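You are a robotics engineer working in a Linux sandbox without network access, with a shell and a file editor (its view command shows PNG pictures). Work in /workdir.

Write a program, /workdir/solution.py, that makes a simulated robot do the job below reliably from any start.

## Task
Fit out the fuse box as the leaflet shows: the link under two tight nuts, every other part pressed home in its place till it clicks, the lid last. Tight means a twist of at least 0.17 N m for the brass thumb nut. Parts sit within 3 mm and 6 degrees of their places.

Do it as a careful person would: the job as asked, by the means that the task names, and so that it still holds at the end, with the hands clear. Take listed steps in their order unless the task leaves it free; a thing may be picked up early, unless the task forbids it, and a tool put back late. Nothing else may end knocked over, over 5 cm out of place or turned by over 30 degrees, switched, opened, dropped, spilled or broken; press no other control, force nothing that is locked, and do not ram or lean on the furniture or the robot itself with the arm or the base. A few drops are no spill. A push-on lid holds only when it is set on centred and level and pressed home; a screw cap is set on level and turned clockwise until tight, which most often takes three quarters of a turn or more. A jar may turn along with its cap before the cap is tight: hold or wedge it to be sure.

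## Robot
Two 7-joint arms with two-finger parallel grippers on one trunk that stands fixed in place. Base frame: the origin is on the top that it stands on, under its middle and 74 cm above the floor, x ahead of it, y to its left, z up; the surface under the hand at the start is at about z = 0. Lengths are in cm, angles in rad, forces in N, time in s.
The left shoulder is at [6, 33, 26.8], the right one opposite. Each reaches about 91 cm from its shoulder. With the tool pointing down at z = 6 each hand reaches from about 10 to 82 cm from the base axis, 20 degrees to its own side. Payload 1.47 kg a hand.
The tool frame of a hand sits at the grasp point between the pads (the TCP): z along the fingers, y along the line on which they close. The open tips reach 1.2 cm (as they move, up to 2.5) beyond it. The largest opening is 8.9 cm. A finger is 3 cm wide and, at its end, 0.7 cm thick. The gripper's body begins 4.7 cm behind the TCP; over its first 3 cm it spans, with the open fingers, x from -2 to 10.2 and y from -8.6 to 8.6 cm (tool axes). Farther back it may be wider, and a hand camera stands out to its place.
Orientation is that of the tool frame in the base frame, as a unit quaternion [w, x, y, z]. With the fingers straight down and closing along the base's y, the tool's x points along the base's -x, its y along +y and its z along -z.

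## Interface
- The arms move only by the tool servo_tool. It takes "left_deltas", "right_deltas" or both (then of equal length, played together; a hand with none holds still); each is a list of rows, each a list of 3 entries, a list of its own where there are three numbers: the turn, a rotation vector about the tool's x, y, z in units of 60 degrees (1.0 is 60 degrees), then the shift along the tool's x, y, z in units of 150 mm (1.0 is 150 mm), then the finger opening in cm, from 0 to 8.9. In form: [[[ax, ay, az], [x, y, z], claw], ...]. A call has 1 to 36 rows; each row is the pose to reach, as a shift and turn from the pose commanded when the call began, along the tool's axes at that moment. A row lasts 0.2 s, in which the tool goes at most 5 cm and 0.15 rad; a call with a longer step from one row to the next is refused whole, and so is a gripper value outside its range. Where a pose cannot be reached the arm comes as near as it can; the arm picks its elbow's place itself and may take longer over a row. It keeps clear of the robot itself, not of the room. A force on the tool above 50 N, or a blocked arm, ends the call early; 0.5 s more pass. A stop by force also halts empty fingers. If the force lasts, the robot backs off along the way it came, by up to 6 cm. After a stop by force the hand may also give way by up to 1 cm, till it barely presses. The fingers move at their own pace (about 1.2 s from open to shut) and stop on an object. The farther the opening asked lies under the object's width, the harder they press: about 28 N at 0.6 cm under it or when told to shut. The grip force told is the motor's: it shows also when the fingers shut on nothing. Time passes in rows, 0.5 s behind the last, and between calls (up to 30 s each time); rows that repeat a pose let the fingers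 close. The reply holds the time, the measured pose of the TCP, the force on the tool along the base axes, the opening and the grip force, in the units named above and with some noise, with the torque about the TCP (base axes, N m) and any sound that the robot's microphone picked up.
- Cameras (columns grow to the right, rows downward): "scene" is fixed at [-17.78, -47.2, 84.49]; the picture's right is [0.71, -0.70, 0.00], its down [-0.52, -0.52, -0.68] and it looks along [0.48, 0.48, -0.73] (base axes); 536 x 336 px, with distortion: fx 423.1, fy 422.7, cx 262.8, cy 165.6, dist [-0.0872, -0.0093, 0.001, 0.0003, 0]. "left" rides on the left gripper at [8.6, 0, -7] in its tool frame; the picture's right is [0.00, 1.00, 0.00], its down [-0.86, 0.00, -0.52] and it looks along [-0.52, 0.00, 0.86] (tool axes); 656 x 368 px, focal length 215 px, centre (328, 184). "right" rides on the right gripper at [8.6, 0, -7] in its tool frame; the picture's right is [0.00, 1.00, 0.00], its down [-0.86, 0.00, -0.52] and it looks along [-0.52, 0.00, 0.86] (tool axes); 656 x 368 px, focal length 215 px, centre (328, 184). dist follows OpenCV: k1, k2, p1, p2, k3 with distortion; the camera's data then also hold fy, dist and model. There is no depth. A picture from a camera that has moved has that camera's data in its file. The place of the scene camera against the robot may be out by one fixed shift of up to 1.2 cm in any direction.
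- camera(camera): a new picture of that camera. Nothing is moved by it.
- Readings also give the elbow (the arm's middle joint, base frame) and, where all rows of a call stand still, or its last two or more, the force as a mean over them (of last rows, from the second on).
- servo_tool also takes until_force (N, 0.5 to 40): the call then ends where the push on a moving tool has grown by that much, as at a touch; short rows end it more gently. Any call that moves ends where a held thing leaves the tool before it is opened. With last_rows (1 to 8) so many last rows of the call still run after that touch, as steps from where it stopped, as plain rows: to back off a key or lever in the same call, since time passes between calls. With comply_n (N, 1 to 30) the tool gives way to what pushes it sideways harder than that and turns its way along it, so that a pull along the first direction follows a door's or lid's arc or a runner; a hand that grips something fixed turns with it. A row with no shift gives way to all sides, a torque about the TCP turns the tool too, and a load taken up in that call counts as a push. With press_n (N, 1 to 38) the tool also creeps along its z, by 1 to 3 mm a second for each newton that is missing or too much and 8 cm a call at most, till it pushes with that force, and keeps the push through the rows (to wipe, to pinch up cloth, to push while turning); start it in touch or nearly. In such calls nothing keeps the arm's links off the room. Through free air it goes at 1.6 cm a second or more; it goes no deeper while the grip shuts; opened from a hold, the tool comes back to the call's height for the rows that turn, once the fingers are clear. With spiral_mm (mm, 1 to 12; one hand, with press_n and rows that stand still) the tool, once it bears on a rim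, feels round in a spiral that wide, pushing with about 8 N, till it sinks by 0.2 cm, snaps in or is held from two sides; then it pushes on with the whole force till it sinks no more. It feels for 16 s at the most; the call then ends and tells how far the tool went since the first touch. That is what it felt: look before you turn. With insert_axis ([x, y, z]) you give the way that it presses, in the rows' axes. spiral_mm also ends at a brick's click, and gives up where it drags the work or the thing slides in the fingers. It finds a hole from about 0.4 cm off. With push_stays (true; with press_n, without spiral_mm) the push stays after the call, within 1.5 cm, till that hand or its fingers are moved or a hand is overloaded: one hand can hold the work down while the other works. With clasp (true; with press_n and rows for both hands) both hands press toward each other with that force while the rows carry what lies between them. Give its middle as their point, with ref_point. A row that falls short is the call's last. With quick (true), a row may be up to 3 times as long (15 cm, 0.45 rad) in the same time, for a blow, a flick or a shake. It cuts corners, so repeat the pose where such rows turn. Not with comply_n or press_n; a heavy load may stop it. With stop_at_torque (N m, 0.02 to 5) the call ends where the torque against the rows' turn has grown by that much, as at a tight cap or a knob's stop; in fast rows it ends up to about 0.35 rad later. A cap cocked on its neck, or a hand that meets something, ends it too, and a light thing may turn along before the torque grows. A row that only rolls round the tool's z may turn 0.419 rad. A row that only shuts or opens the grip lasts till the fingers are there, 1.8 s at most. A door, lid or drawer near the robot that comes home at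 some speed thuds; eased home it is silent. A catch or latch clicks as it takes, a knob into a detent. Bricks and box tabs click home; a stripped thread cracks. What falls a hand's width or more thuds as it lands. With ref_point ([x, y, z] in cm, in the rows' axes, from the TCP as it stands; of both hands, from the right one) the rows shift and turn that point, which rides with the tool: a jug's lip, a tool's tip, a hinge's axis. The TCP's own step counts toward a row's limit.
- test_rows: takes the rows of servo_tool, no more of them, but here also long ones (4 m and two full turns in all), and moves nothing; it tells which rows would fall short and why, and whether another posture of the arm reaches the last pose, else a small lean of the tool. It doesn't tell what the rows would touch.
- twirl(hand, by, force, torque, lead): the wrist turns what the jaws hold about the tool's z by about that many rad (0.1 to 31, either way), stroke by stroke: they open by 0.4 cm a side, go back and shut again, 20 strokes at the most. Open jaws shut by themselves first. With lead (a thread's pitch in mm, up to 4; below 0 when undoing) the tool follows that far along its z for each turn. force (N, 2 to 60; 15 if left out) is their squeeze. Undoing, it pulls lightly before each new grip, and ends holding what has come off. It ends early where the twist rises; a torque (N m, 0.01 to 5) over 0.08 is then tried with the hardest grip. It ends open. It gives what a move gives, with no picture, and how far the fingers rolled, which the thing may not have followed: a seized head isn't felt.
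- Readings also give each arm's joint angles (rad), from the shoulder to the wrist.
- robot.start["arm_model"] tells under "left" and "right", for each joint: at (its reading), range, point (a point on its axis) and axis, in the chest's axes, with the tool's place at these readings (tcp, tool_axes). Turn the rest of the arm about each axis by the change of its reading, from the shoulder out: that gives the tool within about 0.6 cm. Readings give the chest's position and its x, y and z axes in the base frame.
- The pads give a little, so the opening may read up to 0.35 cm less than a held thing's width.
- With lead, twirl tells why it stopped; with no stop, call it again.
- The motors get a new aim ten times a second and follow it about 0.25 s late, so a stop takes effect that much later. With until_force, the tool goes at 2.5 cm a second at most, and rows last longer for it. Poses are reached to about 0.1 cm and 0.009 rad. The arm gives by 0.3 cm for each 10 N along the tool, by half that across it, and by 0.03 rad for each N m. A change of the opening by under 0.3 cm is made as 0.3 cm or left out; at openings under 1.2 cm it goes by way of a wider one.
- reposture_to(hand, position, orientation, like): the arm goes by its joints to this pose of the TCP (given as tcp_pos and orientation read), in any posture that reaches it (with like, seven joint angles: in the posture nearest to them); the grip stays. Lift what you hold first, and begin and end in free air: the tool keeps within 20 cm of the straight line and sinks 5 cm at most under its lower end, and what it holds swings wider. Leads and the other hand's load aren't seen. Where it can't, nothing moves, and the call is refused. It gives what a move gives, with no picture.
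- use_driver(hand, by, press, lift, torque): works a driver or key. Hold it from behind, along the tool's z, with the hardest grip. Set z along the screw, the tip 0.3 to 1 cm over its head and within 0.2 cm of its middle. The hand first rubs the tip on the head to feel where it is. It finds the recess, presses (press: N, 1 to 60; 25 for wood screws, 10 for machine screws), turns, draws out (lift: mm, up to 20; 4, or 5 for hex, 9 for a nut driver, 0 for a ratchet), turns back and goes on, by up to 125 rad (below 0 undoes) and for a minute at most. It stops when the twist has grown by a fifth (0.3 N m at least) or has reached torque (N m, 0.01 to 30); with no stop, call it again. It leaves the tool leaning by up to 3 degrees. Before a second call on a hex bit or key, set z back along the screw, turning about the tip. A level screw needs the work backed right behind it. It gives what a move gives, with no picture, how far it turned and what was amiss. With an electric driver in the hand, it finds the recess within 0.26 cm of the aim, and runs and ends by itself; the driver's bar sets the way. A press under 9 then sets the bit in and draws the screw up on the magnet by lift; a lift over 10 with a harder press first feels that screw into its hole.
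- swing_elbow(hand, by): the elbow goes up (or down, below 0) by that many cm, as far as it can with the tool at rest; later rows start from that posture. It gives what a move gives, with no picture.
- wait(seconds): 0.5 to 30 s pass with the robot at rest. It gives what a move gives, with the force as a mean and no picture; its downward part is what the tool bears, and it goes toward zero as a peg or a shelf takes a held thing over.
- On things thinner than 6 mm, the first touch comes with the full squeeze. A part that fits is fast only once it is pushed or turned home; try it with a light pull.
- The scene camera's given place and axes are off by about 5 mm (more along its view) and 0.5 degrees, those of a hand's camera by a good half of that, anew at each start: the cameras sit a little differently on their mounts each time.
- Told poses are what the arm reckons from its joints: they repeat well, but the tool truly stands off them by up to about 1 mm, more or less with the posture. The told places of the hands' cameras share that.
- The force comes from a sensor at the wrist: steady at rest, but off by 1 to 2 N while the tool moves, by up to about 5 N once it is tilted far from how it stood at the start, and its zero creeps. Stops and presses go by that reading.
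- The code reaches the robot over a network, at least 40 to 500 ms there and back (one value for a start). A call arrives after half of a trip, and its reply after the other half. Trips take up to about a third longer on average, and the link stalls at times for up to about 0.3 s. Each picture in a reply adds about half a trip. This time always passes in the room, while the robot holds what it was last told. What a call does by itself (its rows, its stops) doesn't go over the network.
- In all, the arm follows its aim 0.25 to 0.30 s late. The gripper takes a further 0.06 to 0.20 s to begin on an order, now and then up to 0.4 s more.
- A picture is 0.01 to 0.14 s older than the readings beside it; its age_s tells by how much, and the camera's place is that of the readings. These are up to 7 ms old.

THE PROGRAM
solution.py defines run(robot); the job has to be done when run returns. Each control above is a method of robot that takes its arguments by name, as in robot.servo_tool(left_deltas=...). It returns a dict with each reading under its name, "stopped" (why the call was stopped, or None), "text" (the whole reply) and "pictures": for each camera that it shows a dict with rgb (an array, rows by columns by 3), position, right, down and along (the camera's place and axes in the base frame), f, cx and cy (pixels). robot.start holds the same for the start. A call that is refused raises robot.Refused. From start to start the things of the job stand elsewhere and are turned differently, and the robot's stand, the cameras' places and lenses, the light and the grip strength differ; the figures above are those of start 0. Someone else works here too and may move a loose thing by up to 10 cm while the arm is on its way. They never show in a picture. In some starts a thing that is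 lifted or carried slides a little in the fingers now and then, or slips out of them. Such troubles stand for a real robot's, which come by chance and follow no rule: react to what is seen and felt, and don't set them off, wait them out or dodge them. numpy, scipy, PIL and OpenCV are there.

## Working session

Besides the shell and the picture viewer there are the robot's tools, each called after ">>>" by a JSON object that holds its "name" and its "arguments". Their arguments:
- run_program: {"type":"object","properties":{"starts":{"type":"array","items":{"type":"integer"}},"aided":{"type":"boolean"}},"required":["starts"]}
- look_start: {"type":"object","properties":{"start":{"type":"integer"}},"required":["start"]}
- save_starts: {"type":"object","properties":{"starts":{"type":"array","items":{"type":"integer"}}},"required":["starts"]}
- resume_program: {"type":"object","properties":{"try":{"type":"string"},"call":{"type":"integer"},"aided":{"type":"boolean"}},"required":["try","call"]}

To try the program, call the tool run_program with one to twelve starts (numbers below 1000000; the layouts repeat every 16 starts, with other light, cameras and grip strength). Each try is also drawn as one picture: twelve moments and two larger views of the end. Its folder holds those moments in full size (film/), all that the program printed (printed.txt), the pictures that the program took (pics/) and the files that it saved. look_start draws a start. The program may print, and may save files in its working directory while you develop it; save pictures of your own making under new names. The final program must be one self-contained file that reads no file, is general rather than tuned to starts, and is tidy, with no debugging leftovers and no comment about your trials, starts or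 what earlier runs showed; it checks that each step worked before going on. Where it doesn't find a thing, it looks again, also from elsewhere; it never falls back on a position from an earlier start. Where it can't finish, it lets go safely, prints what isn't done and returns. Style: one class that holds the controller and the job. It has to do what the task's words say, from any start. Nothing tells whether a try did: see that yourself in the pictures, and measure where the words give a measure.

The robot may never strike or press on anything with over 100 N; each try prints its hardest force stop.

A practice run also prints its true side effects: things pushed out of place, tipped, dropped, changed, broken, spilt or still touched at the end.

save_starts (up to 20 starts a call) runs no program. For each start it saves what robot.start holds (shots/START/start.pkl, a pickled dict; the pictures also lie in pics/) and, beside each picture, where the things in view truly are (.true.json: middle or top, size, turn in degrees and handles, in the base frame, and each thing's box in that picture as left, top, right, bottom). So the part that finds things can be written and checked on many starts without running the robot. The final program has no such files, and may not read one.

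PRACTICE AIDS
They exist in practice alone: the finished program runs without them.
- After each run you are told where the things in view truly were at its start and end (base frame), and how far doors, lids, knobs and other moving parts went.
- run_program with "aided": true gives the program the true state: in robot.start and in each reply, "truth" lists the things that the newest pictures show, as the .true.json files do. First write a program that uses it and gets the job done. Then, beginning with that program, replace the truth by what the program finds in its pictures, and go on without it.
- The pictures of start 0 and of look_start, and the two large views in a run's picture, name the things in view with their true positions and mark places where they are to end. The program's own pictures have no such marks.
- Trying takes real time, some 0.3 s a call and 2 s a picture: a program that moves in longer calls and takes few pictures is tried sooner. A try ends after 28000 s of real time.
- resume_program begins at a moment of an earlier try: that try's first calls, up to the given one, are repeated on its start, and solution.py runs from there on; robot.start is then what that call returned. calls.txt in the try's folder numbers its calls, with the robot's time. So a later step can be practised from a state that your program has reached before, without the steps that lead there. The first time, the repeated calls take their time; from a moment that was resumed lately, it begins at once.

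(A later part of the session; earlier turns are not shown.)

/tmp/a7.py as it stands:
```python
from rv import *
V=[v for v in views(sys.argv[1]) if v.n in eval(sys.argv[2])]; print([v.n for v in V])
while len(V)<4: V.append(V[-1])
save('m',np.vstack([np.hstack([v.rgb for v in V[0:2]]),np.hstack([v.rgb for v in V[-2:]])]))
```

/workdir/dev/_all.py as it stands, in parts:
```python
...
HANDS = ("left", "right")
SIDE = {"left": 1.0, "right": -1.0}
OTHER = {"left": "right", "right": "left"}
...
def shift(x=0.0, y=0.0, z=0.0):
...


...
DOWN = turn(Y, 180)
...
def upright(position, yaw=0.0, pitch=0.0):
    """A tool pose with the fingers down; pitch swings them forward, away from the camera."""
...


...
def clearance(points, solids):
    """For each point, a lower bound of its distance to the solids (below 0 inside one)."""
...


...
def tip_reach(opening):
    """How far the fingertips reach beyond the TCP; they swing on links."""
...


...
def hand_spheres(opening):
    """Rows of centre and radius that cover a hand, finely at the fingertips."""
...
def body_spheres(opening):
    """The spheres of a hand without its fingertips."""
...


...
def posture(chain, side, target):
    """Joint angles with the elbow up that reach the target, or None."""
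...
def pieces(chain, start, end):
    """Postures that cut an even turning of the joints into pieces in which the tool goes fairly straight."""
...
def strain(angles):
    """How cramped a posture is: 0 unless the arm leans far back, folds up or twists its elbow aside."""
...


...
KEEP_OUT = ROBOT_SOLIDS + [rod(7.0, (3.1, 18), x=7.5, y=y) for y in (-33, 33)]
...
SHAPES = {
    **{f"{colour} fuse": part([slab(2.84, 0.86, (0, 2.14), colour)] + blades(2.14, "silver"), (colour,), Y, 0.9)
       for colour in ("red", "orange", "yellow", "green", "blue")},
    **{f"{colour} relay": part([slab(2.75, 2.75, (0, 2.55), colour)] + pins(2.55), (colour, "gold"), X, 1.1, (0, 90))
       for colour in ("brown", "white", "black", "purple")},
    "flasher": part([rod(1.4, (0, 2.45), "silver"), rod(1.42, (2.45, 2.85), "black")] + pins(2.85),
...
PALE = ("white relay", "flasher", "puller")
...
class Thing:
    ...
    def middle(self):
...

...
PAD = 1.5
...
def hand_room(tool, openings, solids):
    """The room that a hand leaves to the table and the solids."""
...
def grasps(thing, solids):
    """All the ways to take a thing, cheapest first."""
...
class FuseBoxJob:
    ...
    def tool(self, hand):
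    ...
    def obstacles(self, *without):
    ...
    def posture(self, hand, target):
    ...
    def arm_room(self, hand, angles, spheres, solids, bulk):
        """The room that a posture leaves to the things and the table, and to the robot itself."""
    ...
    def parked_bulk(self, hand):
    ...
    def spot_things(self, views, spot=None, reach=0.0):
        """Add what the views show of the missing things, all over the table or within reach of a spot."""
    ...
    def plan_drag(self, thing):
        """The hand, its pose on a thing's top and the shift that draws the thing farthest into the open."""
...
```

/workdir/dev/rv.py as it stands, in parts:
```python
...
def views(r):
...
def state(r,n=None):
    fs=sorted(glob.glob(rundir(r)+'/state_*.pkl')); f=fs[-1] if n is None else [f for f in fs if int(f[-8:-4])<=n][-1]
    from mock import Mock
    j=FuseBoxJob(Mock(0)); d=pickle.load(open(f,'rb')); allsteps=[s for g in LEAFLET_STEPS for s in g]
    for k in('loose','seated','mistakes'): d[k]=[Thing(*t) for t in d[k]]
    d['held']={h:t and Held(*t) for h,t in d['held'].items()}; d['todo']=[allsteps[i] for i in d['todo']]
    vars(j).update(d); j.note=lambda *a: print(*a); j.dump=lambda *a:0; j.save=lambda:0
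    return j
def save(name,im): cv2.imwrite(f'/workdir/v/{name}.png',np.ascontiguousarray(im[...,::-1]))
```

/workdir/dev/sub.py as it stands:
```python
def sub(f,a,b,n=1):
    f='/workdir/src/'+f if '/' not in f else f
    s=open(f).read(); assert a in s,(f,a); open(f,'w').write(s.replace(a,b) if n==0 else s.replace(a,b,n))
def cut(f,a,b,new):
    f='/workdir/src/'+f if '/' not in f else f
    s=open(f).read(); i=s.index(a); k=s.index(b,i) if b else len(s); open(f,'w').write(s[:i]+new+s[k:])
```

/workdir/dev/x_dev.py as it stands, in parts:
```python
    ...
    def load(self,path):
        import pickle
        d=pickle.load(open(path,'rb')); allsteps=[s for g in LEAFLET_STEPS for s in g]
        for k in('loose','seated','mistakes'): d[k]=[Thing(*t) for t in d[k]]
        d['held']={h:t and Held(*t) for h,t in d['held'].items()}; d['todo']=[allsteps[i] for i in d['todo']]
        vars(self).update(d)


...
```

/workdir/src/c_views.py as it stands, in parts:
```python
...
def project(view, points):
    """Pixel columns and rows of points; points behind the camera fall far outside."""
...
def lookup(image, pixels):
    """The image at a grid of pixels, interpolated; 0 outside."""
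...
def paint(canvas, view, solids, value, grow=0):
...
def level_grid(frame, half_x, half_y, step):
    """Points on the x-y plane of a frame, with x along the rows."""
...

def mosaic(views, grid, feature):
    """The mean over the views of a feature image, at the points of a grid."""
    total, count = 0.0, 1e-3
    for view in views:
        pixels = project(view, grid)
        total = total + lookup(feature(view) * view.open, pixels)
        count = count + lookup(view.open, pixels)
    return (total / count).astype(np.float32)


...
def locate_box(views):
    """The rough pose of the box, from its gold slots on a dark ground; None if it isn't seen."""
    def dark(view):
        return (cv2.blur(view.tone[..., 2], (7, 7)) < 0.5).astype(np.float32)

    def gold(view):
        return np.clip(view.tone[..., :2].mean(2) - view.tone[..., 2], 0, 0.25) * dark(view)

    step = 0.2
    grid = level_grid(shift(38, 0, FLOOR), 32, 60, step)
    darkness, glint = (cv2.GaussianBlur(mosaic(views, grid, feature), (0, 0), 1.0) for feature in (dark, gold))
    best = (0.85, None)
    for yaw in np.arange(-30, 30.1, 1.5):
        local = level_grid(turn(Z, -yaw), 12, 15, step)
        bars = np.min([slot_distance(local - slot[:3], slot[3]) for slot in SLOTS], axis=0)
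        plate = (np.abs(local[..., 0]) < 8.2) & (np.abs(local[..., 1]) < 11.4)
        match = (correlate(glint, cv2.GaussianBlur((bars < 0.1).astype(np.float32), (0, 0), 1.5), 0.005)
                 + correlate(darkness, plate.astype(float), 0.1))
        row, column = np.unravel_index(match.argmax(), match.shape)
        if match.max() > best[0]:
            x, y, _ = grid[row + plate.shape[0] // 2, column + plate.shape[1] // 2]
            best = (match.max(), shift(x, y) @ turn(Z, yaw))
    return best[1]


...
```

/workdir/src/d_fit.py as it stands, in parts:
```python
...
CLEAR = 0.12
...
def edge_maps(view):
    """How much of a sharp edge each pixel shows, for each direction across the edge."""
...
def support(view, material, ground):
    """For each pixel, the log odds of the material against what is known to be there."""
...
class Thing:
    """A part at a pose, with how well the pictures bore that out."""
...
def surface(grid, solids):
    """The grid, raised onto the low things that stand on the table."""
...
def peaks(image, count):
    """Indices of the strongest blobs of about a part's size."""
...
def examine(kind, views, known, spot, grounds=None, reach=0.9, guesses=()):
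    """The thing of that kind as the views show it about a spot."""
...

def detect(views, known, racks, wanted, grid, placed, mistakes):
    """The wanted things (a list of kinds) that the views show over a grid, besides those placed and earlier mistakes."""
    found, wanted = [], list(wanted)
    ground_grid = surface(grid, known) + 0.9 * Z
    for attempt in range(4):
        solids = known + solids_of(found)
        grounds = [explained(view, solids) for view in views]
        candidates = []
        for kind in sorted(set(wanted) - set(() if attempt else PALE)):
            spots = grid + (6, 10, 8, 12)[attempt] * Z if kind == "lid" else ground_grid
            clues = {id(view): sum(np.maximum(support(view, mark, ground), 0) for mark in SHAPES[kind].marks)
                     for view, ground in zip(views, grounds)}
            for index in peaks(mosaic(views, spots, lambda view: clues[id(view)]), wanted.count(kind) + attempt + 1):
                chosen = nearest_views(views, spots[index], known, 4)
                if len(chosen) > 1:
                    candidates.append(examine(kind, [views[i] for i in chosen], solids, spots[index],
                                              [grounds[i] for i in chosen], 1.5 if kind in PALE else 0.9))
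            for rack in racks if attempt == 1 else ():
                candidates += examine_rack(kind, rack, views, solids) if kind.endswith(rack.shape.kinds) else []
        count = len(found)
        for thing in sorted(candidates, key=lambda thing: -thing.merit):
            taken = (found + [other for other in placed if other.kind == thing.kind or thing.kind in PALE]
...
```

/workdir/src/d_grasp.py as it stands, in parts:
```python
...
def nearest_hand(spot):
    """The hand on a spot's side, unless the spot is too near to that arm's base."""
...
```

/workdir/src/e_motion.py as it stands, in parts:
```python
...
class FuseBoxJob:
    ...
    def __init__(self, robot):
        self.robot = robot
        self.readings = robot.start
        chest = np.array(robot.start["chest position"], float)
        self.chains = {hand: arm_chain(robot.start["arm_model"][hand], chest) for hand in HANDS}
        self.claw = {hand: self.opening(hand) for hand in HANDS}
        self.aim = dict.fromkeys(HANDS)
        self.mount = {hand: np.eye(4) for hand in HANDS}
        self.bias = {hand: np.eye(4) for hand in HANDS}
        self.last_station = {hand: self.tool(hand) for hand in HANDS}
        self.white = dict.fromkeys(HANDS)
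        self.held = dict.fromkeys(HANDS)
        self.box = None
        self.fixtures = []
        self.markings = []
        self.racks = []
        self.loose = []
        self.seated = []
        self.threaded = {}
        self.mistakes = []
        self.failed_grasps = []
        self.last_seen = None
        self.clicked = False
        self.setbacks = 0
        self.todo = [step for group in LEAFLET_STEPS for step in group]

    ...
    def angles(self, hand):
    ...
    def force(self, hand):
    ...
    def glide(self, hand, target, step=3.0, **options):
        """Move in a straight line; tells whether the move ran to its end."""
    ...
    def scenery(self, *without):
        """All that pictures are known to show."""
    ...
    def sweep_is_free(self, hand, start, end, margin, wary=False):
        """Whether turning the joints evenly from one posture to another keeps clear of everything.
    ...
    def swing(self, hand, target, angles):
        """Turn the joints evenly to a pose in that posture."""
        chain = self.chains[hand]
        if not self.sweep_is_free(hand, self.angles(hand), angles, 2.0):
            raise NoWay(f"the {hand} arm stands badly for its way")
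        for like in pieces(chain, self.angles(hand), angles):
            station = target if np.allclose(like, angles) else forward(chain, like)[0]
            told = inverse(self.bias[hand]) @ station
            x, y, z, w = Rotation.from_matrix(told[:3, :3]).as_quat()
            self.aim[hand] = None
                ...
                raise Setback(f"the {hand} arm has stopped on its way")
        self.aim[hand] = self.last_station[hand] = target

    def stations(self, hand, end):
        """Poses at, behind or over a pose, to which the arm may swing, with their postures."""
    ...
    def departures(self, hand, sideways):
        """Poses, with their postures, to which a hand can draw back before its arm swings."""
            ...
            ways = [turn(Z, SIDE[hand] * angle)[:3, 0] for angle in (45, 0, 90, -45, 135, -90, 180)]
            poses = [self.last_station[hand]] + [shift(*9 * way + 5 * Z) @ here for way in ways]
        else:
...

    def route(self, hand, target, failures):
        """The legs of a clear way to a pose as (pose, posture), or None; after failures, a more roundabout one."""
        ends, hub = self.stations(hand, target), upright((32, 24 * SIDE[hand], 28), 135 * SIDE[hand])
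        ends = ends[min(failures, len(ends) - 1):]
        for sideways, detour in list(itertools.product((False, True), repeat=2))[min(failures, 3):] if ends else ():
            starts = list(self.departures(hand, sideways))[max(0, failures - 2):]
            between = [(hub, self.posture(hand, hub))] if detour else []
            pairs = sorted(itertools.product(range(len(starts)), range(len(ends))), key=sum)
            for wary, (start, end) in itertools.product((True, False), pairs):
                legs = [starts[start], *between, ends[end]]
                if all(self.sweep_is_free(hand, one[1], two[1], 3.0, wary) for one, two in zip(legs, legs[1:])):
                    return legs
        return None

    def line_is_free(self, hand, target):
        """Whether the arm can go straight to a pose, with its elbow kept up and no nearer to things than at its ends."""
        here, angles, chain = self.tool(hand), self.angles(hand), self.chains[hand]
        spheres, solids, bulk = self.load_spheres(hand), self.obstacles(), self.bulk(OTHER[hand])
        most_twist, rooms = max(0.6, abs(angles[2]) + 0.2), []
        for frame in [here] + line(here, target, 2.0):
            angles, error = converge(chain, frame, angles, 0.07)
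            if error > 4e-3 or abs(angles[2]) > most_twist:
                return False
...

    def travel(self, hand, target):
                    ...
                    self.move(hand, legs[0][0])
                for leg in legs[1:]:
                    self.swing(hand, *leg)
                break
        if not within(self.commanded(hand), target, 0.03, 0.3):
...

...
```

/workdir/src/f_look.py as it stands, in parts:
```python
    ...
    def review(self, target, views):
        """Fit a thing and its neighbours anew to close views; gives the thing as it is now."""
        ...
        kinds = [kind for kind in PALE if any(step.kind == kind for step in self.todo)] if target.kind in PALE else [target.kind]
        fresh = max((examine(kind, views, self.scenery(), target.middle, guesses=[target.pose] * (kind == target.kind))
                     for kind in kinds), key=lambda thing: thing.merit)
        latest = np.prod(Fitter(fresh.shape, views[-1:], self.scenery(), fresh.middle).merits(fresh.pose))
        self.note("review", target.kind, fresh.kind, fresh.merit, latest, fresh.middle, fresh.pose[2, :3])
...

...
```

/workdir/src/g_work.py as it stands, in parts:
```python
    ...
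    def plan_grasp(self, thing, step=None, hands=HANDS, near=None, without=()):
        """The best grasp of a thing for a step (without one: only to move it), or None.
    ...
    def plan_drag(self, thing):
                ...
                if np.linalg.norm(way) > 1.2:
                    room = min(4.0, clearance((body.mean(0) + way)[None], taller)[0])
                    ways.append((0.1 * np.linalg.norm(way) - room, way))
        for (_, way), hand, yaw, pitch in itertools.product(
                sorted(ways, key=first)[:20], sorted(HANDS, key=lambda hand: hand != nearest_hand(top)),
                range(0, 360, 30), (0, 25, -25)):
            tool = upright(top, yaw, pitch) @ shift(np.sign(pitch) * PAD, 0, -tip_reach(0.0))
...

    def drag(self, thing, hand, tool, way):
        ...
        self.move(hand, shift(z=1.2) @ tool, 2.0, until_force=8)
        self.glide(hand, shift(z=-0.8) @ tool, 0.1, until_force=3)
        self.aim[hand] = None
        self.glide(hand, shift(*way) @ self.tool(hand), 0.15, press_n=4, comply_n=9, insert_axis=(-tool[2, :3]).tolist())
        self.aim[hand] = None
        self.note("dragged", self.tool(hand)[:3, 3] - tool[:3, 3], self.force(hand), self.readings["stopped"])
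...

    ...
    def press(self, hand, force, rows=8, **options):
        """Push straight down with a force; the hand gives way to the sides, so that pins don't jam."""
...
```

View /workdir/v/m.png

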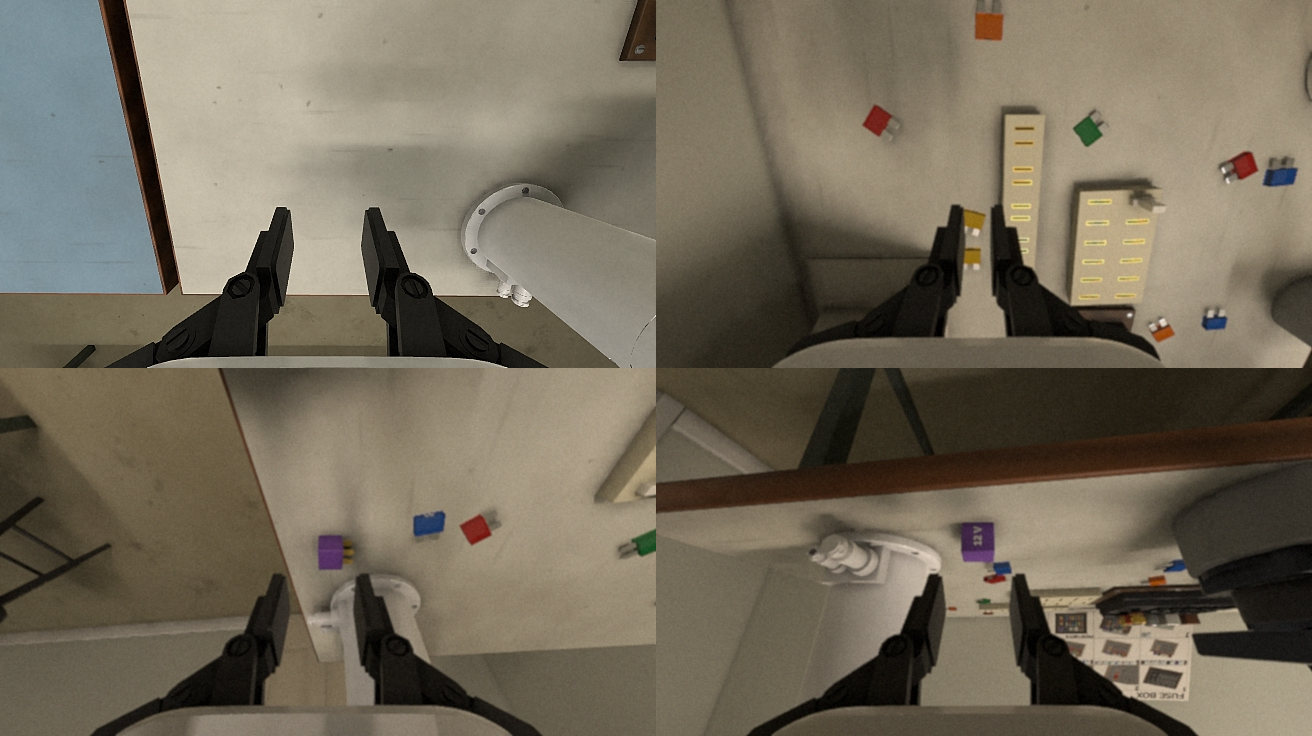

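```bash
cd /workdir && W=170 ./lg 038 89 995 1125; ./cl 038 89 1004 1012; ./cl 038 89 1060 1066; ./py /tmp/a7.py 038_start89 "range(1070,1082)"; grep -h -A1 " drag " runs/038_start{82,84,91,92,94}/log.txt | sed 's/  */ /g' | cut -c1-130
```

```text
[1002 t2182] review red fuse red fuse 0.41 0.40 [35.38 -4.06 1.15] [-0.01 1. 0.04]
[1002 t2182] drag red fuse [35.38 -4.06 1.15] right [-0.65 -2.41 0. ] [ 0. 0. -1.]
[1009 t2200] dragged [-0.68 -2.44 -0.39] [-0.2 0.3 2.1] None
[1020 t2216] spotted [('red fuse', [35.4, -5.1, 0.9], np.float64(0.3))] missing 0
[1031 t2236] review red fuse red fuse 0.29 0.27 [35.38 -5.11 0.98] [-0.41 0.91 0.04]
[1031 t2236] SETBACK the right hand can't grip the red fuse
[1031 t2236] drag red fuse [35.38 -5.11 0.98] right [ 0.65 -2.41 0. ] [ 0. 0. -1.]
[1037 t2256] dragged [ 0.64 -2.43 -1.16] [-0.3 0.2 2.1] None
[1044 t2267] spotted [('red fuse', [35.4, -5.1, 0.9], np.float64(0.33))] missing 0
[1051 t2280] review red fuse red fuse 0.34 0.28 [35.37 -5.16 0.93] [-0.36 0.93 0.08]
[1058 t2289] review red fuse red fuse 0.29 0.28 [35.38 -5.17 0.96] [-0.41 0.91 0.02]
[1058 t2289] SETBACK the right hand can't grip the red fuse
[1058 t2289] drag red fuse [35.38 -5.17 0.96] right [ 1.25 -2.17 0. ] [ 0. 0. -1.]
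[1064 t2308] dragged [ 1.24 -2.17 -1.14] [-0.2 0.2 1.7] None
[1072 t2321] spotted [('red fuse', [35.4, -5.3, 0.9], np.float64(0.33))] missing 0
[1080 t2335] review red fuse red fuse 0.33 0.27 [35.42 -5.31 0.87] [-0.37 0.93 0.03]
[1080 t2335] drag red fuse [35.42 -5.31 0.87] right [ 1.25 -2.17 0. ] [ 0. 0. -1.]
[1087 t2353] dragged [ 1.24 -2.15 -0.99] [0.1 0.1 1.8] None
[1095 t2366] spotted [('red fuse', [35.5, -5.5, 0.9], np.float64(0.32))] missing 0
[1102 t2379] review red fuse red fuse 0.33 0.29 [35.5 -5.44 0.84] [-0.37 0.93 0.01]
[1102 t2379] drag red fuse [35.5 -5.44 0.84] right [-0. -2. 0.] [ 0. 0. -1.]
[1109 t2396] dragged [ 0.01 -1.98 -0.89] [ 0.2 -0.3 1.9] None
[1116 t2404] spotted [('red fuse', [35.6, -5.5, 0.8], np.float64(0.32))] missing 0
[1123 t2416] review red fuse red fuse 0.29 0.30 [35.54 -5.51 0.85] [-0.37 0.93 -0.01]
[1123 t2416] SETBACK the right hand can't grip the red fuse
[1123 t2416] drag red fuse [35.54 -5.51 0.85] right [-0. -2. 0.] [ 0. 0. -1.]
1004 servo r 1 [35.28 -4.35 13.21] [ 0.    0.11 -0.99] q  op 0.0 F [-0.4  0.2  2. ]   
1005 repos r 0 [35.99 -4.18 13.09] [-0. -0. -1.] q  op 0.0 F [-0.2  0.4  1.9]   
1006 servo r 2 [35.97 -4.21 10.03] [-0. -0. -1.] q  op 0.0 F [-0.4  0.3  2.3]   
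1007 servo r 3 until_force=8 [36.   -4.17  5.26] [-0. -0. -1.] q  op 0.0 F [-0.1  0.5  2.3]   
1008 servo r 20 until_force=3 [36.02 -4.18  4.14] [-0. -0. -1.] q  op 0.0 F [0.  0.2 2.5]  stopped in row 14 (right hand) 
1009 servo r 17 press_n=4 [35.31 -6.62  3.66] [-0. -0. -1.] q  op 0.0 F [-0.2  0.3  2.1]   
1010 servo r 2 [35.35 -6.68  8.72] [ 0. -0. -1.] q  op 0.0 F [-0.7  0.   2. ]   
1011 repos r 0 [ 34.86 -13.64  16.97] [-0.27  0.   -0.96] q  op 0.0 F [-0.9  1.   1.8]   
1060 repos r 0 [35.95 -5.21 17.38] [ 0. -0. -1.] q  op 0.0 F [ 0.  -0.1  1.9]   
1061 servo r 3 [36.   -5.26 10.4 ] [ 0.   -0.01 -1.  ] q  op 0.0 F [-0.3 -0.1  2.3]   
1062 servo r 3 until_force=8 [35.99 -5.25  5.53] [ 0. -0. -1.] q  op 0.0 F [ 0.  -0.2  2. ]   
1063 servo r 20 until_force=3 [36.02 -5.23  4.07] [ 0. -0. -1.] q  op 0.0 F [ 0.  -0.2  2.2]  stopped in row 17 (right hand) 
1064 servo r 17 press_n=4 [37.24 -7.4   3.23] [ 0. -0. -1.] q  op 0.0 F [-0.2  0.2  1.7]   
1065 servo r 2 [37.26 -7.47  8.28] [ 0. -0. -1.] q  op 0.0 F [-0.1 -0.2  1.7]   
1066 repos r 0 [ 36.83 -14.43  17.04] [-0.28  0.   -0.96] q  op 0.0 F [-0.3  0.1  2.2]   
[]
[347 t915] drag white relay [40. 25.26 2.14] left [1.25 2.17 0. ] [ 0. 0. -1.]
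[354 t938] dragged [ 1.35 2.15 -0.33] [-1.8 0.5 4.6] None
--
[1266 t2617] drag blue fuse [ 35.54 -28.87 1.05] right [ 1.5 -2.6 0. ] [ 0.21 0.37 -0.91]
[1273 t2635] dragged [ 1.46 -2.52 -0.32] [-2. 5.7 4.2] None
--
[1287 t2662] drag blue fuse [ 35.84 -30.14 0.79] right [ 0.65 -2.41 0. ] [ 0. 0. -1.]
[1294 t2679] dragged [ 0.65 -2.37 -1.11] [-0.3 2.8 0.6] None
--
[1050 t2077] drag red fuse [ 38.32 -14.52 1.18] right [-1.25 -2.17 0. ] [ 0. 0. -1.]
[1057 t2094] dragged [-1.29 -2.21 -0.56] [-0.3 0. 1.6] None
--
[840 t1870] drag green fuse [ 38.03 -20.31 0.43] right [-0. -7. 0.] [ 0. 0. -1.]
[845 t1888] dragged [ 0.09 -6.89 0.05] [-0.7 1. 4.4] None
--
[363 t1025] drag flasher [40.13 -7.81 1.42] right [-1.06 -1.06 0. ] [ 0. 0. -1.]
[368 t1041] dragged [-0.99 -0.85 -0.01] [-0.6 1.9 4.7] None
--
[1011 t2286] drag blue fuse [26.06 9.56 1.31] left [-2.5 0. 0. ] [ 0.42 0. -0.91]
[1018 t2308] dragged [-2.44 -0.1 -0.65] [ 1.8 -0.9 3.5] None
--
[1046 t2362] drag blue fuse [25.21 9.5 0.99] left [-3.38 0.91 0. ] [ 0. 0. -1.]
[1052 t2384] dragged [-3.27 0.76 -1.09] [ 0.9 -1.4 3.8] NoneTraceback (most recent call last):
  File "/tmp/a7.py", line 3, in <module>
    while len(V)<4: V.append(V[-1])
                             ~^^^^
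IndexError: list index out of range
```

View /workdir/v/m.png

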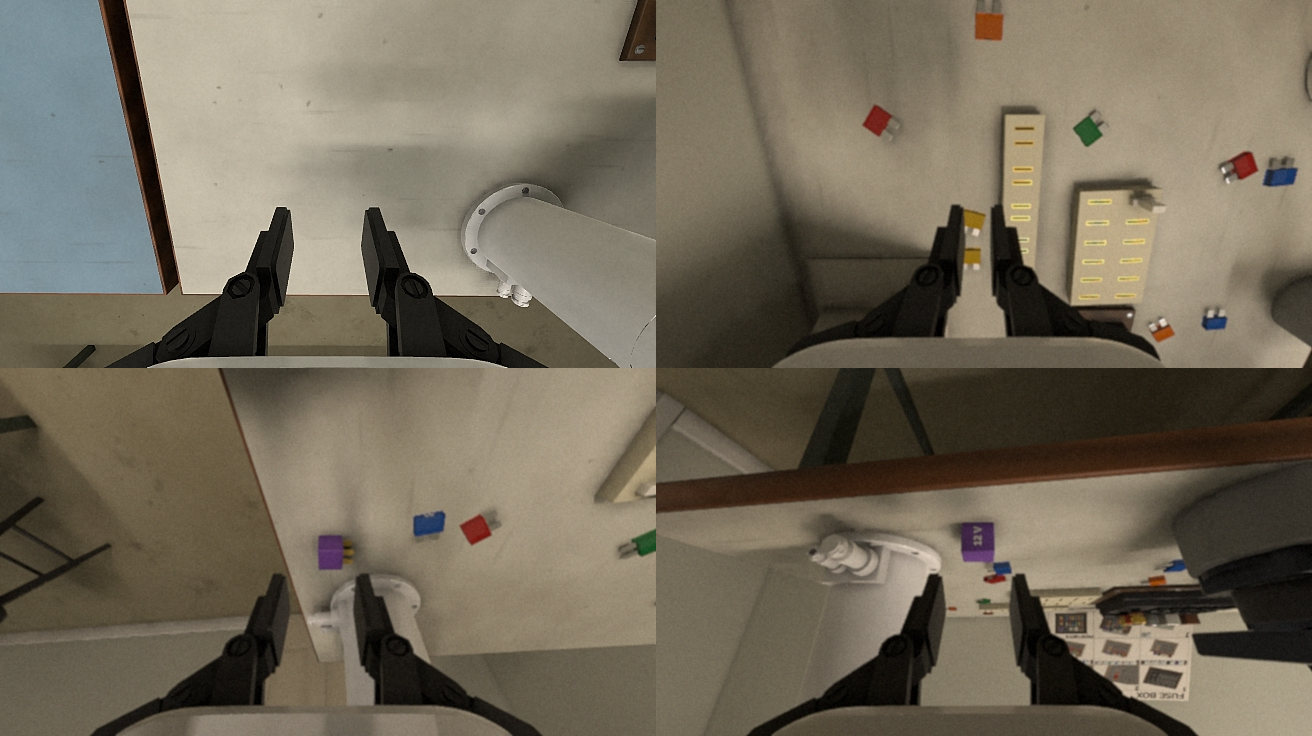

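```bash
cd /workdir && W=170 ./lg 038 84 825 870; grep -h "orange fuse \(left\|right\)" runs/0*_start{36,68}/log.txt; cat > /tmp/b2.py <<'EOF'
from rv import *
np.set_printoptions(precision=2,suppress=True,linewidth=200)
j=state('038_start84',1300)
print(j.chains['right'].points[:2], j.chains['left'].points[:2], j.box[:3,3])
j0=state('038_start84',830)
T=[t for t in j0.loose if t.kind=='orange fuse' and t.middle[0]<20][0]; print(T.middle,T.pose)
j=j0
G=grasps(T,j.obstacles(T)+KEEP_OUT); print(len(G))
for g in G[:40]:
    row=[]
    for hand in HANDS:
        for back in (0,7):
            a=j.posture(hand,g.tool@shift(z=-back))
            row.append(None if a is None else np.round([*j.arm_room(hand,a,body_spheres(g.opening),j.obstacles(T),j.parked_bulk(OTHER[hand])),strain(a)],1).tolist())
    print(g.use,round(g.cost,1),g.tool[:3,2],g.tool[:3,0],row)
EOF
./py /tmp/b2.py
```

```text
[829 t1700] held green fuse 32.14 24.18 [0.26 0.88] [-0. 0.04 -0.16] [-0. -1.8 -0. ] ('err', [-0.05, 0.04, 0.01], 2)
[832 t1705] gate 0.39
[834 t1709] pressed -0.07 True
[839 t1718] SETBACK the orange fuse lies where it can't be got at
[864 t1777] spotted [('orange fuse', [16.0, -37.4, 0.4], np.float64(0.22))] missing 0
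[866 t1784] SETBACK the orange fuse lies where it can't be got at
[634 t1582] grasp orange fuse right move 13.77 4.58 [ 26.82 -31.39   2.56] [-0.  0. -1.]
[652 t1620] grasp orange fuse left pass 1.57 4.04 [23.98  8.07  2.6 ] [-0.  0. -1.]
[774 t1878] grasp orange fuse right move 17.47 4.04 [ 17.59 -36.4    3.  ] [-0.47 -0.36 -0.81]
[794 t1922] grasp orange fuse left pass 1.57 4.04 [23.23 10.98  2.6 ] [-0. -0. -1.]
[[  6.01 -32.99  26.82]
 [  6.01 -32.99  26.82]] [[ 6.01 33.01 26.82]
 [ 6.01 33.01 26.82]] [ 34.95 -17.     0.03]
[ 16.02 -37.44   0.43] [[  0.62   0.    -0.79  17.35]
 [ -0.79   0.    -0.62 -36.4 ]
 [  0.     1.     0.     0.43]
 [  0.     0.     0.     1.  ]]
4
move 12.7 [-0.46 -0.36 -0.81] [ 0.64  0.5  -0.59] [[-0.8, 0.7, 0.0], [0.9, 2.4, 0.0], [-0.8, 0.9, 0.7], [0.9, 4.4, 0.0]]
move 12.9 [-0.46 -0.36 -0.81] [ 0.64  0.5  -0.59] [[-0.8, 0.5, 0.0], [0.9, 2.1, 0.0], [-0.8, 0.7, 0.8], [0.9, 4.1, 0.0]]
move 13.2 [-0.46 -0.36 -0.81] [ 0.64  0.5  -0.59] [[-0.8, 0.2, 0.0], [0.9, 1.9, 0.0], [-0.8, 0.6, 0.9], [0.9, 3.9, 0.0]]
move 13.7 [-0.46 -0.36 -0.81] [ 0.64  0.5  -0.59] [[-0.6, -0.1, 0.0], [0.9, 1.7, 0.0], [-0.6, 0.3, 1.0], [0.9, 3.6, 0.0]]
```

```bash
cd /workdir && cat > /tmp/b2.py <<'EOF'
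from rv import *
np.set_printoptions(precision=2,suppress=True,linewidth=200)
j=state('038_start84',830)
T=[t for t in j.loose if t.kind=='orange fuse' and t.middle[0]<20][0]
print([(t.kind,t.middle) for t in j.loose])
top=T.middle+0.43*Z
for pitch in (25,-25,35,-35):
  for yaw in range(0,360,30):
    tool = upright(top, yaw, pitch) @ shift(np.sign(pitch) * PAD, 0, -tip_reach(0.0))
    row=[]
    for hand in HANDS:
        for up in (1,6):
            a=j.posture(hand,shift(z=up)@tool)
            row.append(None if a is None else np.round([*j.arm_room(hand,a,hand_spheres(0.0),j.obstacles(),j.parked_bulk(OTHER[hand])),strain(a)],1).tolist())
    if tool[0,2]<0.1: print(pitch,yaw,tool[:3,2],round(hand_room(tool,(0.0,),j.obstacles(T)),2),row)
print(j.plan_drag(T))
EOF
./py /tmp/b2.py
```

```text
[('red fuse', array([ 13.22, -24.63,   0.43])), ('blue fuse', array([ 35.57, -28.97,   1.2 ])), ('lid', array([46.77, 17.05,  3.32])), ('orange fuse', array([ 16.02, -37.44,   0.43])), ('green fuse', array([ 31.32, -53.9 ,   0.43])), ('yellow fuse', array([ 32.95, -64.76,   0.43]))]
25 90 [ 0.    0.42 -0.91] -0.41 [None, None, [0.2, 1.5, 3.8], [4.7, 1.5, 2.4]]
25 120 [-0.21  0.37 -0.91] -0.41 [None, None, [0.3, 2.2, 1.2], [4.7, 2.2, 0.8]]
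25 150 [-0.37  0.21 -0.91] -0.41 [None, None, [0.2, 2.4, 0.9], [4.7, 2.4, 0.4]]
25 180 [-0.42  0.   -0.91] -0.41 [None, None, [0.1, 2.0, 1.0], [4.7, 2.0, 0.6]]
25 210 [-0.37 -0.21 -0.91] -0.41 [[0.2, -0.9, 0.0], [2.9, -1.2, 0.0], [0.2, 1.6, 2.4], [2.9, 1.5, 1.3]]
25 240 [-0.21 -0.37 -0.91] -0.41 [[0.2, -2.7, 0.0], [3.8, -2.3, 0.0], None, [3.8, -1.4, 5.7]]
25 270 [-0.   -0.42 -0.91] -0.41 [[0.1, -5.1, 0.0], [4.7, -7.0, 0.0], None, None]
-25 0 [-0.42  0.   -0.91] -0.41 [None, None, [0.1, -1.9, 1.0], [4.7, -0.8, 0.6]]
-25 30 [-0.37 -0.21 -0.91] -0.41 [[0.2, -0.9, 0.0], [4.7, -3.1, 0.0], [0.2, -0.9, 2.7], [4.7, -0.8, 1.3]]
-25 60 [-0.21 -0.37 -0.91] -0.41 [[0.2, -2.7, 0.0], [4.7, -2.3, 0.0], None, [4.7, -1.5, 6.1]]
-25 90 [-0.   -0.42 -0.91] -0.41 [[0.1, -5.1, 0.0], [4.7, -7.0, 0.0], None, None]
-25 270 [ 0.    0.42 -0.91] -0.41 [None, None, [0.1, -0.6, 4.1], None]
-25 300 [-0.21  0.37 -0.91] -0.41 [None, None, [0.3, -1.7, 1.3], [4.7, -0.8, 0.8]]
-25 330 [-0.37  0.21 -0.91] -0.41 [None, None, [0.2, -2.3, 1.3], [4.7, -0.8, 0.5]]
35 90 [ 0.    0.57 -0.82] -0.86 [None, None, [-0.1, 2.1, 0.8], [4.3, 2.1, 0.5]]
35 120 [-0.29  0.5  -0.82] -0.86 [None, None, [0.1, 2.4, 0.0], [4.3, 2.4, 0.0]]
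35 150 [-0.5   0.29 -0.82] -0.86 [None, None, [-0.1, 2.6, 0.0], [4.3, 2.6, 0.0]]
35 180 [-0.57  0.   -0.82] -0.86 [None, None, [-0.1, 2.3, 0.0], [4.3, 2.3, 0.0]]
35 210 [-0.5  -0.29 -0.82] -0.86 [[-0.1, 2.0, 0.0], [2.2, 0.6, 0.0], [-0.1, 2.1, 0.3], [2.2, 2.1, 0.1]]
35 240 [-0.29 -0.5  -0.82] -0.86 [[-0.1, -1.4, 0.0], [2.9, -1.0, 0.0], [-0.1, -0.3, 2.1], [2.8, -0.4, 1.3]]
35 270 [-0.   -0.57 -0.82] -0.86 [[-0.1, -4.6, 0.0], [4.3, -4.6, 0.0], None, None]
-35 0 [-0.57  0.   -0.82] -0.86 [None, None, [-0.1, 0.0, 1.0], [4.3, 0.0, 0.1]]
-35 30 [-0.5  -0.29 -0.82] -0.86 [[-0.1, 0.1, 0.0], [4.3, -2.4, 0.0], [-0.1, 0.1, 0.3], [4.3, 0.1, 0.1]]
-35 60 [-0.29 -0.5  -0.82] -0.86 [[-0.1, -1.4, 0.0], [4.3, -2.2, 0.0], None, [4.3, -0.4, 1.3]]
-35 90 [-0.   -0.57 -0.82] -0.86 [[-0.1, -4.6, 0.0], [4.3, -4.6, 0.0], None, None]
-35 270 [ 0.    0.57 -0.82] -0.86 [None, None, [-0.1, 0.1, 0.8], [4.3, 0.1, 0.5]]
-35 300 [-0.29  0.5  -0.82] -0.86 [None, None, [0.1, -0.0, 0.5], [4.3, -0.0, 0.0]]
-35 330 [-0.5   0.29 -0.82] -0.86 [None, None, [-0.1, -0.1, 1.5], [4.3, -0.0, 0.6]]
None
```

```bash
cd /workdir && cat > /tmp/e1.py <<'EOF'
from sub import *
sub('g_work.py','shift(np.sign(pitch) * PAD, 0, -tip_reach(0.0))','shift(-np.sign(pitch) * PAD, 0, -tip_reach(0.0))')
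sub('g_work.py','''        for (_, way), hand, yaw, pitch in itertools.product(
                sorted(ways, key=first)[:20], sorted(HANDS, key=lambda hand: hand != nearest_hand(top)),
                range(0, 360, 30), (0, 25, -25)):''','''        for (_, way), pitch, hand, yaw in itertools.product(
                sorted(ways, key=first)[:20], (0, 22, -22, 35, -35),
                sorted(HANDS, key=lambda hand: hand != nearest_hand(top)), range(0, 360, 30)):''')
sub('g_work.py','''        self.glide(hand, shift(z=-0.8) @ tool, 0.1, until_force=3)
        self.aim[hand] = None
        self.glide(hand, shift(*way) @ self.tool(hand), 0.15, press_n=4, comply_n=9, insert_axis=(-tool[2, :3]).tolist())
''','''        push = max(0.0, self.force(hand)[2]) + 5
        self.glide(hand, shift(z=-0.8) @ tool, 0.1, until_force=3)
        self.press(hand, push, 5, comply_n=9)
        self.glide(hand, shift(*way) @ self.tool(hand), 0.12, press_n=push, comply_n=12, insert_axis=(-tool[2, :3]).tolist())
''')
sub('d_grasp.py','self.last_station = {hand: self.tool(hand) for hand in HANDS}','self.trail = {hand: [(self.tool(hand), self.angles(hand))] for hand in HANDS}')
sub('e_motion.py','''        for like in pieces(chain, self.angles(hand), angles):''','''        start = (self.tool(hand), self.angles(hand))
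        for like in pieces(chain, start[1], angles):''')
sub('e_motion.py','''        self.aim[hand] = self.last_station[hand] = target
''','''        self.aim[hand] = target
        self.trail[hand] = [(target, angles), start] + self.trail[hand][:4]
''')
sub('e_motion.py','[self.last_station[hand]] + [shift','[self.trail[hand][0][0]] + [shift')
cut('e_motion.py','    def route(self','    def line_is_free','''    def route(self, hand, target, failures):
        """The legs of a clear way to a pose as (pose, posture), or None; after failures, a more roundabout one.

        Out of a tight corner the way may lead back through the places where the arm has lately been.
        """
        ends, hub = self.stations(hand, target), upright((32, 24 * SIDE[hand], 28), 135 * SIDE[hand])
        ends, hub = ends[min(failures, len(ends) - 1):], [(hub, self.posture(hand, hub))]
        ways = [(sideways, between) for sideways in (False, True) for between in ([], hub)][min(failures, 3):]
        ways += [(False, self.trail[hand][:count] + onward) for count in (2, 4, 6) for onward in ([], hub)]
        for sideways, between in ways if ends else ():
            starts = list(self.departures(hand, sideways))[max(0, failures - 2):]
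            for wary in (True, False):
                def free(*legs):
                    return all(self.sweep_is_free(hand, one[1], two[1], 3.0, wary) for one, two in zip(legs, legs[1:]))

                pairs = sorted(itertools.product(range(len(starts)), range(len(ends))), key=sum)
                for start, end in pairs if free(*between) else ():
                    if free(starts[start], *between[:1] or [ends[end]]) and free(*between[-1:], ends[end]):
                        return [starts[start], *between, ends[end]]
        return None

''')
sub('e_motion.py','''                for leg in legs[1:]:
                    self.swing(hand, *leg)
''','''                for station, angles in legs[1:]:
                    if np.abs(angles - self.angles(hand)).max() > 0.03:
                        self.swing(hand, station, angles)
''')
sub('d_fit.py','''def detect(views,''','''def stray_edges(view, known):
    """For each pixel, the strength of an edge that belongs to none of the known solids."""
    bare = np.ones_like(view.open)
    paint(bare, view, known, 0.0, grow=3)
    return 4 * np.maximum(np.max(edge_maps(view), axis=0) - 0.1, 0) * bare


def detect(views,''')
sub('d_fit.py','''            clues = {id(view): sum(np.maximum(support(view, mark, ground), 0) for mark in SHAPES[kind].marks)
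                     for view, ground in zip(views, grounds)}
            for index in peaks(mosaic(views, spots, lambda view: clues[id(view)]), wanted.count(kind) + attempt + 1):
''','''            clues = [[sum(np.maximum(support(view, mark, ground), 0) for mark in SHAPES[kind].marks)
                      for view, ground in zip(views, grounds)]]
            clues += [[stray_edges(view, solids) for view in views]] if kind in PALE else []
            count = wanted.count(kind) + attempt + 1
            for index in (index for images in clues for index in peaks(mosaic(views, spots, images), count)):
''')
sub('c_views.py','''def mosaic(views, grid, feature):
    """The mean over the views of a feature image, at the points of a grid."""
    total, count = 0.0, 1e-3
    for view in views:
        pixels = project(view, grid)
        total = total + lookup(feature(view) * view.open, pixels)''','''def mosaic(views, grid, images):
    """The mean of some images, one for each view, at the points of a grid."""
    total, count = 0.0, 1e-3
    for view, image in zip(views, images):
        pixels = project(view, grid)
        total = total + lookup(image * view.open, pixels)''')
sub('c_views.py','mosaic(views, grid, feature), (0, 0), 1.0)','mosaic(views, grid, map(feature, views)), (0, 0), 1.0)')
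EOF
./py /tmp/e1.py; ./mk; sed -i 's/^    vars(j).update(d); j.note/    d.pop("last_station",0); vars(j).update(d); j.note/' dev/rv.py; cat > /tmp/b1.py <<'EOF'
from rv import *
np.set_printoptions(precision=2,suppress=True,linewidth=200)
j=state('038_start84',830)
T=[t for t in j.loose if t.kind=='orange fuse' and t.middle[0]<20][0]; t0=time.time(); r=j.plan_drag(T); print(r[0],r[1][:3,2],r[2],time.time()-t0)
j=state('038_start81',850); j.loose=[t for t in j.loose if t.kind!='puller']; loose=list(j.loose)
V={v.n:v for v in views('038_start81')}; ns=sorted(V); print(ns[-1])
for a,b,spot in ((873,880,np.array([33.4,27.6,3])),(880,902,None),(902,929,None),(929,947,None),(947,970,None)):
    vs=[V[n] for n in ns if a<=n<b]; j.loose=list(loose); t0=time.time()
    if len(vs)>1:
        j.spot_things(vs,spot,26); print(len(vs),round(time.time()-t0,1))
        x,y=j.box[:2,3]; grid=level_grid(shift((x + 33) / 2, y), (x + 39) / 2, 55, 0.4); j.loose=list(loose); g=surface(grid,j.scenery())+0.9*Z
        m=mosaic(vs,g,[stray_edges(v,j.scenery()) for v in vs]); print('   ',[g[i].round(0)[:2].tolist() for i in peaks(m,6)])
        if a==880: save('m',cv2.resize(np.dstack([np.clip(m*200,0,255)]*3).astype(np.uint8),None,fx=3,fy=3))
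EOF
./py /tmp/b1.py
```

```text
2218 solution.py
right [-0.32  0.19 -0.93] [1.5 0.  0. ] 0.5954465866088867
930
spotted [] missing 1
3 0.4Traceback (most recent call last):
  File "/tmp/e1.py", line 16, in <module>
    sub('d_grasp.py','self.last_station = {hand: self.tool(hand) for hand in HANDS}','self.trail = {hand: [(self.tool(hand), self.angles(hand))] for hand in HANDS}')
    ~~~^^^^^^^^^^^^^^^^^^^^^^^^^^^^^^^^^^^^^^^^^^^^^^^^^^^^^^^^^^^^^^^^^^^^^^^^^^^^^^^^^^^^^^^^^^^^^^^^^^^^^^^^^^^^^^^^^^^^^^^^^^^^^^^^^^^^^^^^^^^^^^^^^^^^^^^^^^^^^^
  File "/workdir/dev/sub.py", line 3, in sub
    s=open(f).read(); assert a in s,(f,a); open(f,'w').write(s.replace(a,b) if n==0 else s.replace(a,b,n))
                             ^^^^^^
AssertionError: ('/workdir/src/d_grasp.py', 'self.last_station = {hand: self.tool(hand) for hand in HANDS}')
Traceback (most recent call last):
  File "/tmp/b1.py", line 12, in <module>
    m=mosaic(vs,g,[stray_edges(v,j.scenery()) for v in vs]); print('   ',[g[i].round(0)[:2].tolist() for i in peaks(m,6)])
                   ^^^^^^^^^^^
NameError: name 'stray_edges' is not defined
```

```bash
cd /workdir && python3 - <<'EOF'
s=open('/tmp/e1.py').read()
i=s.index("sub('d_grasp.py','self.last_station")
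open('/tmp/e1.py','w').write("from sub import *\n"+s[i:].replace("sub('d_grasp.py','self.last","sub('e_motion.py','self.last"))
EOF
./py /tmp/e1.py; ./mk; ./py /tmp/b1.py; ls runs/038_start81/pics | wc -l
```

```text
2237 solution.py
right [-0.32  0.19 -0.93] [1.5 0.  0. ] 0.5808603763580322
930
spotted [('puller', [33.1, 25.9, 0.4], np.float64(0.21))] missing 0
3 0.9
    [[61.0, 46.0], [57.0, 41.0], [9.0, 8.0], [33.0, 26.0], [9.0, 11.0], [9.0, 63.0]]
spotted [('puller', [33.0, 25.9, 0.4], np.float64(0.2))] missing 0
9 3.8
    [[33.0, 26.0], [43.0, -34.0], [15.0, -6.0], [9.0, 1.0], [11.0, 54.0], [50.0, -35.0]]
spotted [('puller', [33.0, 25.9, 0.4], np.float64(0.21))] missing 0
10 4.0
    [[43.0, -20.0], [33.0, 26.0], [60.0, 51.0], [48.0, -26.0], [61.0, 56.0], [19.0, 51.0]]
578
```

View /workdir/v/m.png

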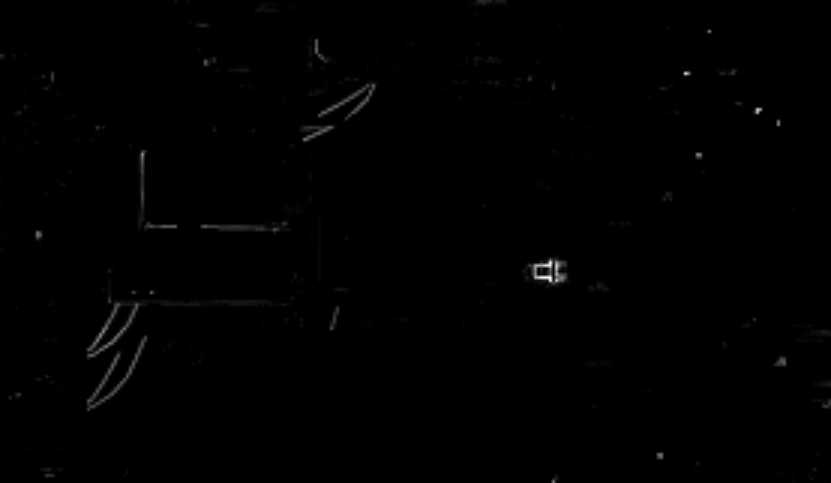

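```bash
cd /workdir && cat > /tmp/e1.py <<'EOF'
from sub import *
sub('g_work.py','''                    room = min(4.0, clearance((body.mean(0) + way)[None], taller)[0])
''','''                    goal = (body.mean(0) + way)[None]
                    room = min(4.0, clearance(goal, taller)[0], clearance(goal + 3.1 * Z, KEEP_OUT)[0] / 2)
''')
sub('f_look.py','''        fresh = max((examine(kind, views, self.scenery(), target.middle, guesses=[target.pose] * (kind == target.kind))
                     for kind in kinds), key=lambda thing: thing.merit)
''','''        fits = [examine(kind, views, self.scenery(), target.middle, guesses=[target.pose] * (kind == target.kind))
                for kind in kinds]
        if max(thing.merit for thing in fits) < 1.25 * CLEAR:
            grid = level_grid(shift(*target.middle[:2]), 7, 7, 0.4)
            fits += detect(views, self.scenery(), [], [target.kind], grid, self.loose + self.seated, self.mistakes)
        fresh = max(fits, key=lambda thing: thing.merit)
''')
sub('d_fit.py','''            count = wanted.count(kind) + attempt + 1
            for index in (index for images in clues for index in peaks(mosaic(views, spots, images), count)):''','''            tries = wanted.count(kind) + attempt + 1
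            for index in (index for images in clues for index in peaks(mosaic(views, spots, images), tries)):''')
sub('f_look.py',"        vars(self).update(d)\n","        d.pop('last_station',0); vars(self).update(d)\n") if 0 else None
EOF
./py /tmp/e1.py; sed -i "s/^        vars(self).update(d)$/        d.pop('last_station',0); vars(self).update(d)/" dev/x_dev.py; ./mk; cat > /tmp/b1.py <<'EOF'
from rv import *
np.set_printoptions(precision=2,suppress=True,linewidth=200)
j=state('038_start84',830)
T=[t for t in j.loose if t.kind=='orange fuse' and t.middle[0]<20][0]; t0=time.time(); r=j.plan_drag(T); print(r[0],r[1][:3,2],r[2],time.time()-t0)
T.pose=shift(*r[2])@T.pose; g=j.plan_grasp(T,j.todo[1]); print(g and (g.hand,g.use,g.cost))
j=state('038_start81',850); j.loose=[t for t in j.loose if t.kind!='puller']; loose=list(j.loose)
V={v.n:v for v in views('038_start81')}
j.robot.count=0
T=Thing('puller',shift(34.8,28,4.07)@DOWN); j.loose.append(T); t0=time.time(); j.review(T,[V[863],V[866]]); print(time.time()-t0)
EOF
./py /tmp/b1.py;  W=150 ./lg 038 80 385 400;  W=150 ./lg 038 80 555 580; W=150 ./lg 038 92 530 545; ./cl 038 80 560 577 q
```

```text
2242 solution.py
right [-0.32  0.19 -0.93] [ 3.89 -3.89  0.  ] 0.6512670516967773
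('right', 'move', np.float64(10.47465371970231))
review puller puller 0.24500542882973536 0.23044295165211107 [33.09 25.88  0.45] [-0.  1.  0.]
1.5654432773590088
[385 t999] gate 0.41
[387 t1004] pressed -0.14 True
[397 t1025] SETBACK there is no clear way for the left arm
[555 t1306] gate 0.34
[557 t1310] pressed -0.12 True
[568 t1329] SETBACK there is no clear way for the right arm
[575 t1336] SETBACK there is no clear way for the right arm
[530 t1296] gate 0.40
[532 t1300] pressed -0.12 True
[542 t1318] SETBACK there is no clear way for the left arm
560 servo l 3 [26.1   1.51 23.57] [ 0.41 -0.24 -0.88] q [ 1.11 -0.63 -0.01  2.73 -0.45  0.66 -2.26] op 4.0 F [ 0.7 -0.9  1.2]   
561 repos l 0 [43.8  36.06 26.65] [ 0.2   0.18 -0.96] q [ 0.04 -0.49 -0.02  2.46 -0.23  0.98 -1.32] op 4.0 F [-0.2 -0.1  0.3]   
562 repos l 0 [24.01 66.02 29.96] [-0. -0. -1.] q [-1.1  -0.34  0.02  2.18  0.01  1.31 -0.38] op 4.0 F [-0.4 -0.4  0. ]   
563 servo r 2 [39.61 -4.71 11.42] [ 0.01 -0.02 -1.  ] q [ 0.68  0.07  0.03  2.32 -0.04  0.76 -0.83] op 4.0 F [0.  0.1 0.3]   
564 servo r 1 [39.5 -4.6 14.4] [ 0.01 -0.02 -1.  ] q [ 0.68  0.01  0.04  2.29 -0.03  0.85 -0.84] op 4.0 F [-0.1  0.4 -0.1]   
565 repos r 0 [ 31.99 -24.01  28.06] [ 0.  0. -1.] q [ 0.33 -0.72  0.    2.5   0.    1.36 -0.46] op 4.0 F [-0.2  0.1  0.1]   
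566 repos r 0 [ 63.26 -26.44  25.36] [ 0.02 -0.1  -0.99] q [ 0.2   0.35 -0.05  1.52 -0.09  1.27  1.52] op 4.0 F [0.  0.1 0.2]   
567 servo r 4 [ 63.19 -26.42  13.35] [ 0.02 -0.11 -0.99] q [ 0.17  0.44 -0.02  1.74 -0.12  0.96  1.57] op 4.0 F [-0.2  0.   0.2]   
569 servo r 2 [ 63.21 -26.4   13.38] [ 0.03 -0.11 -0.99] q [ 0.17  0.44 -0.02  1.74 -0.12  0.96  1.57] op 4.0 F [0.  0.1 0. ]   
570 servo r 4 [ 63.05 -25.76  19.33] [ 0.03 -0.11 -0.99] q [ 0.18  0.37 -0.02  1.66 -0.11  1.1   1.57] op 4.0 F [-0.3  0.4 -0.2]   
571 servo r 2 [ 63.08 -25.79  19.31] [ 0.03 -0.11 -0.99] q [ 0.18  0.37 -0.02  1.66 -0.11  1.1   1.57] op 4.0 F [-0.2  0.4 -0.3]   
572 servo r 1 [ 63.07 -25.46  22.27] [ 0.03 -0.11 -0.99] q [ 0.18  0.35 -0.01  1.6  -0.11  1.18  1.57] op 4.0 F [0.  0.4 0.1]   
573 repos r 0 [ 63.3  -26.45  25.38] [ 0.03 -0.11 -0.99] q [ 0.17  0.34 -0.02  1.53 -0.1   1.26  1.54] op 4.0 F [-0.1  0.2  0.4]   
574 servo r 4 [ 63.33 -26.41  13.46] [ 0.03 -0.11 -0.99] q [ 0.17  0.44 -0.03  1.73 -0.12  0.96  1.57] op 4.0 F [0.1 0.1 0.3]   
576 servo r 2 [ 63.27 -26.4   13.41] [ 0.03 -0.11 -0.99] q [ 0.17  0.44 -0.03  1.74 -0.12  0.96  1.57] op 4.0 F [-0.1  0.2 -0.1]   
577 servo r 5 [ 63.1  -25.81  19.37] [ 0.03 -0.11 -0.99] q [ 0.19  0.37 -0.03  1.66 -0.11  1.11  1.56] op 4.0 F [0.1 0.2 0. ]   
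```

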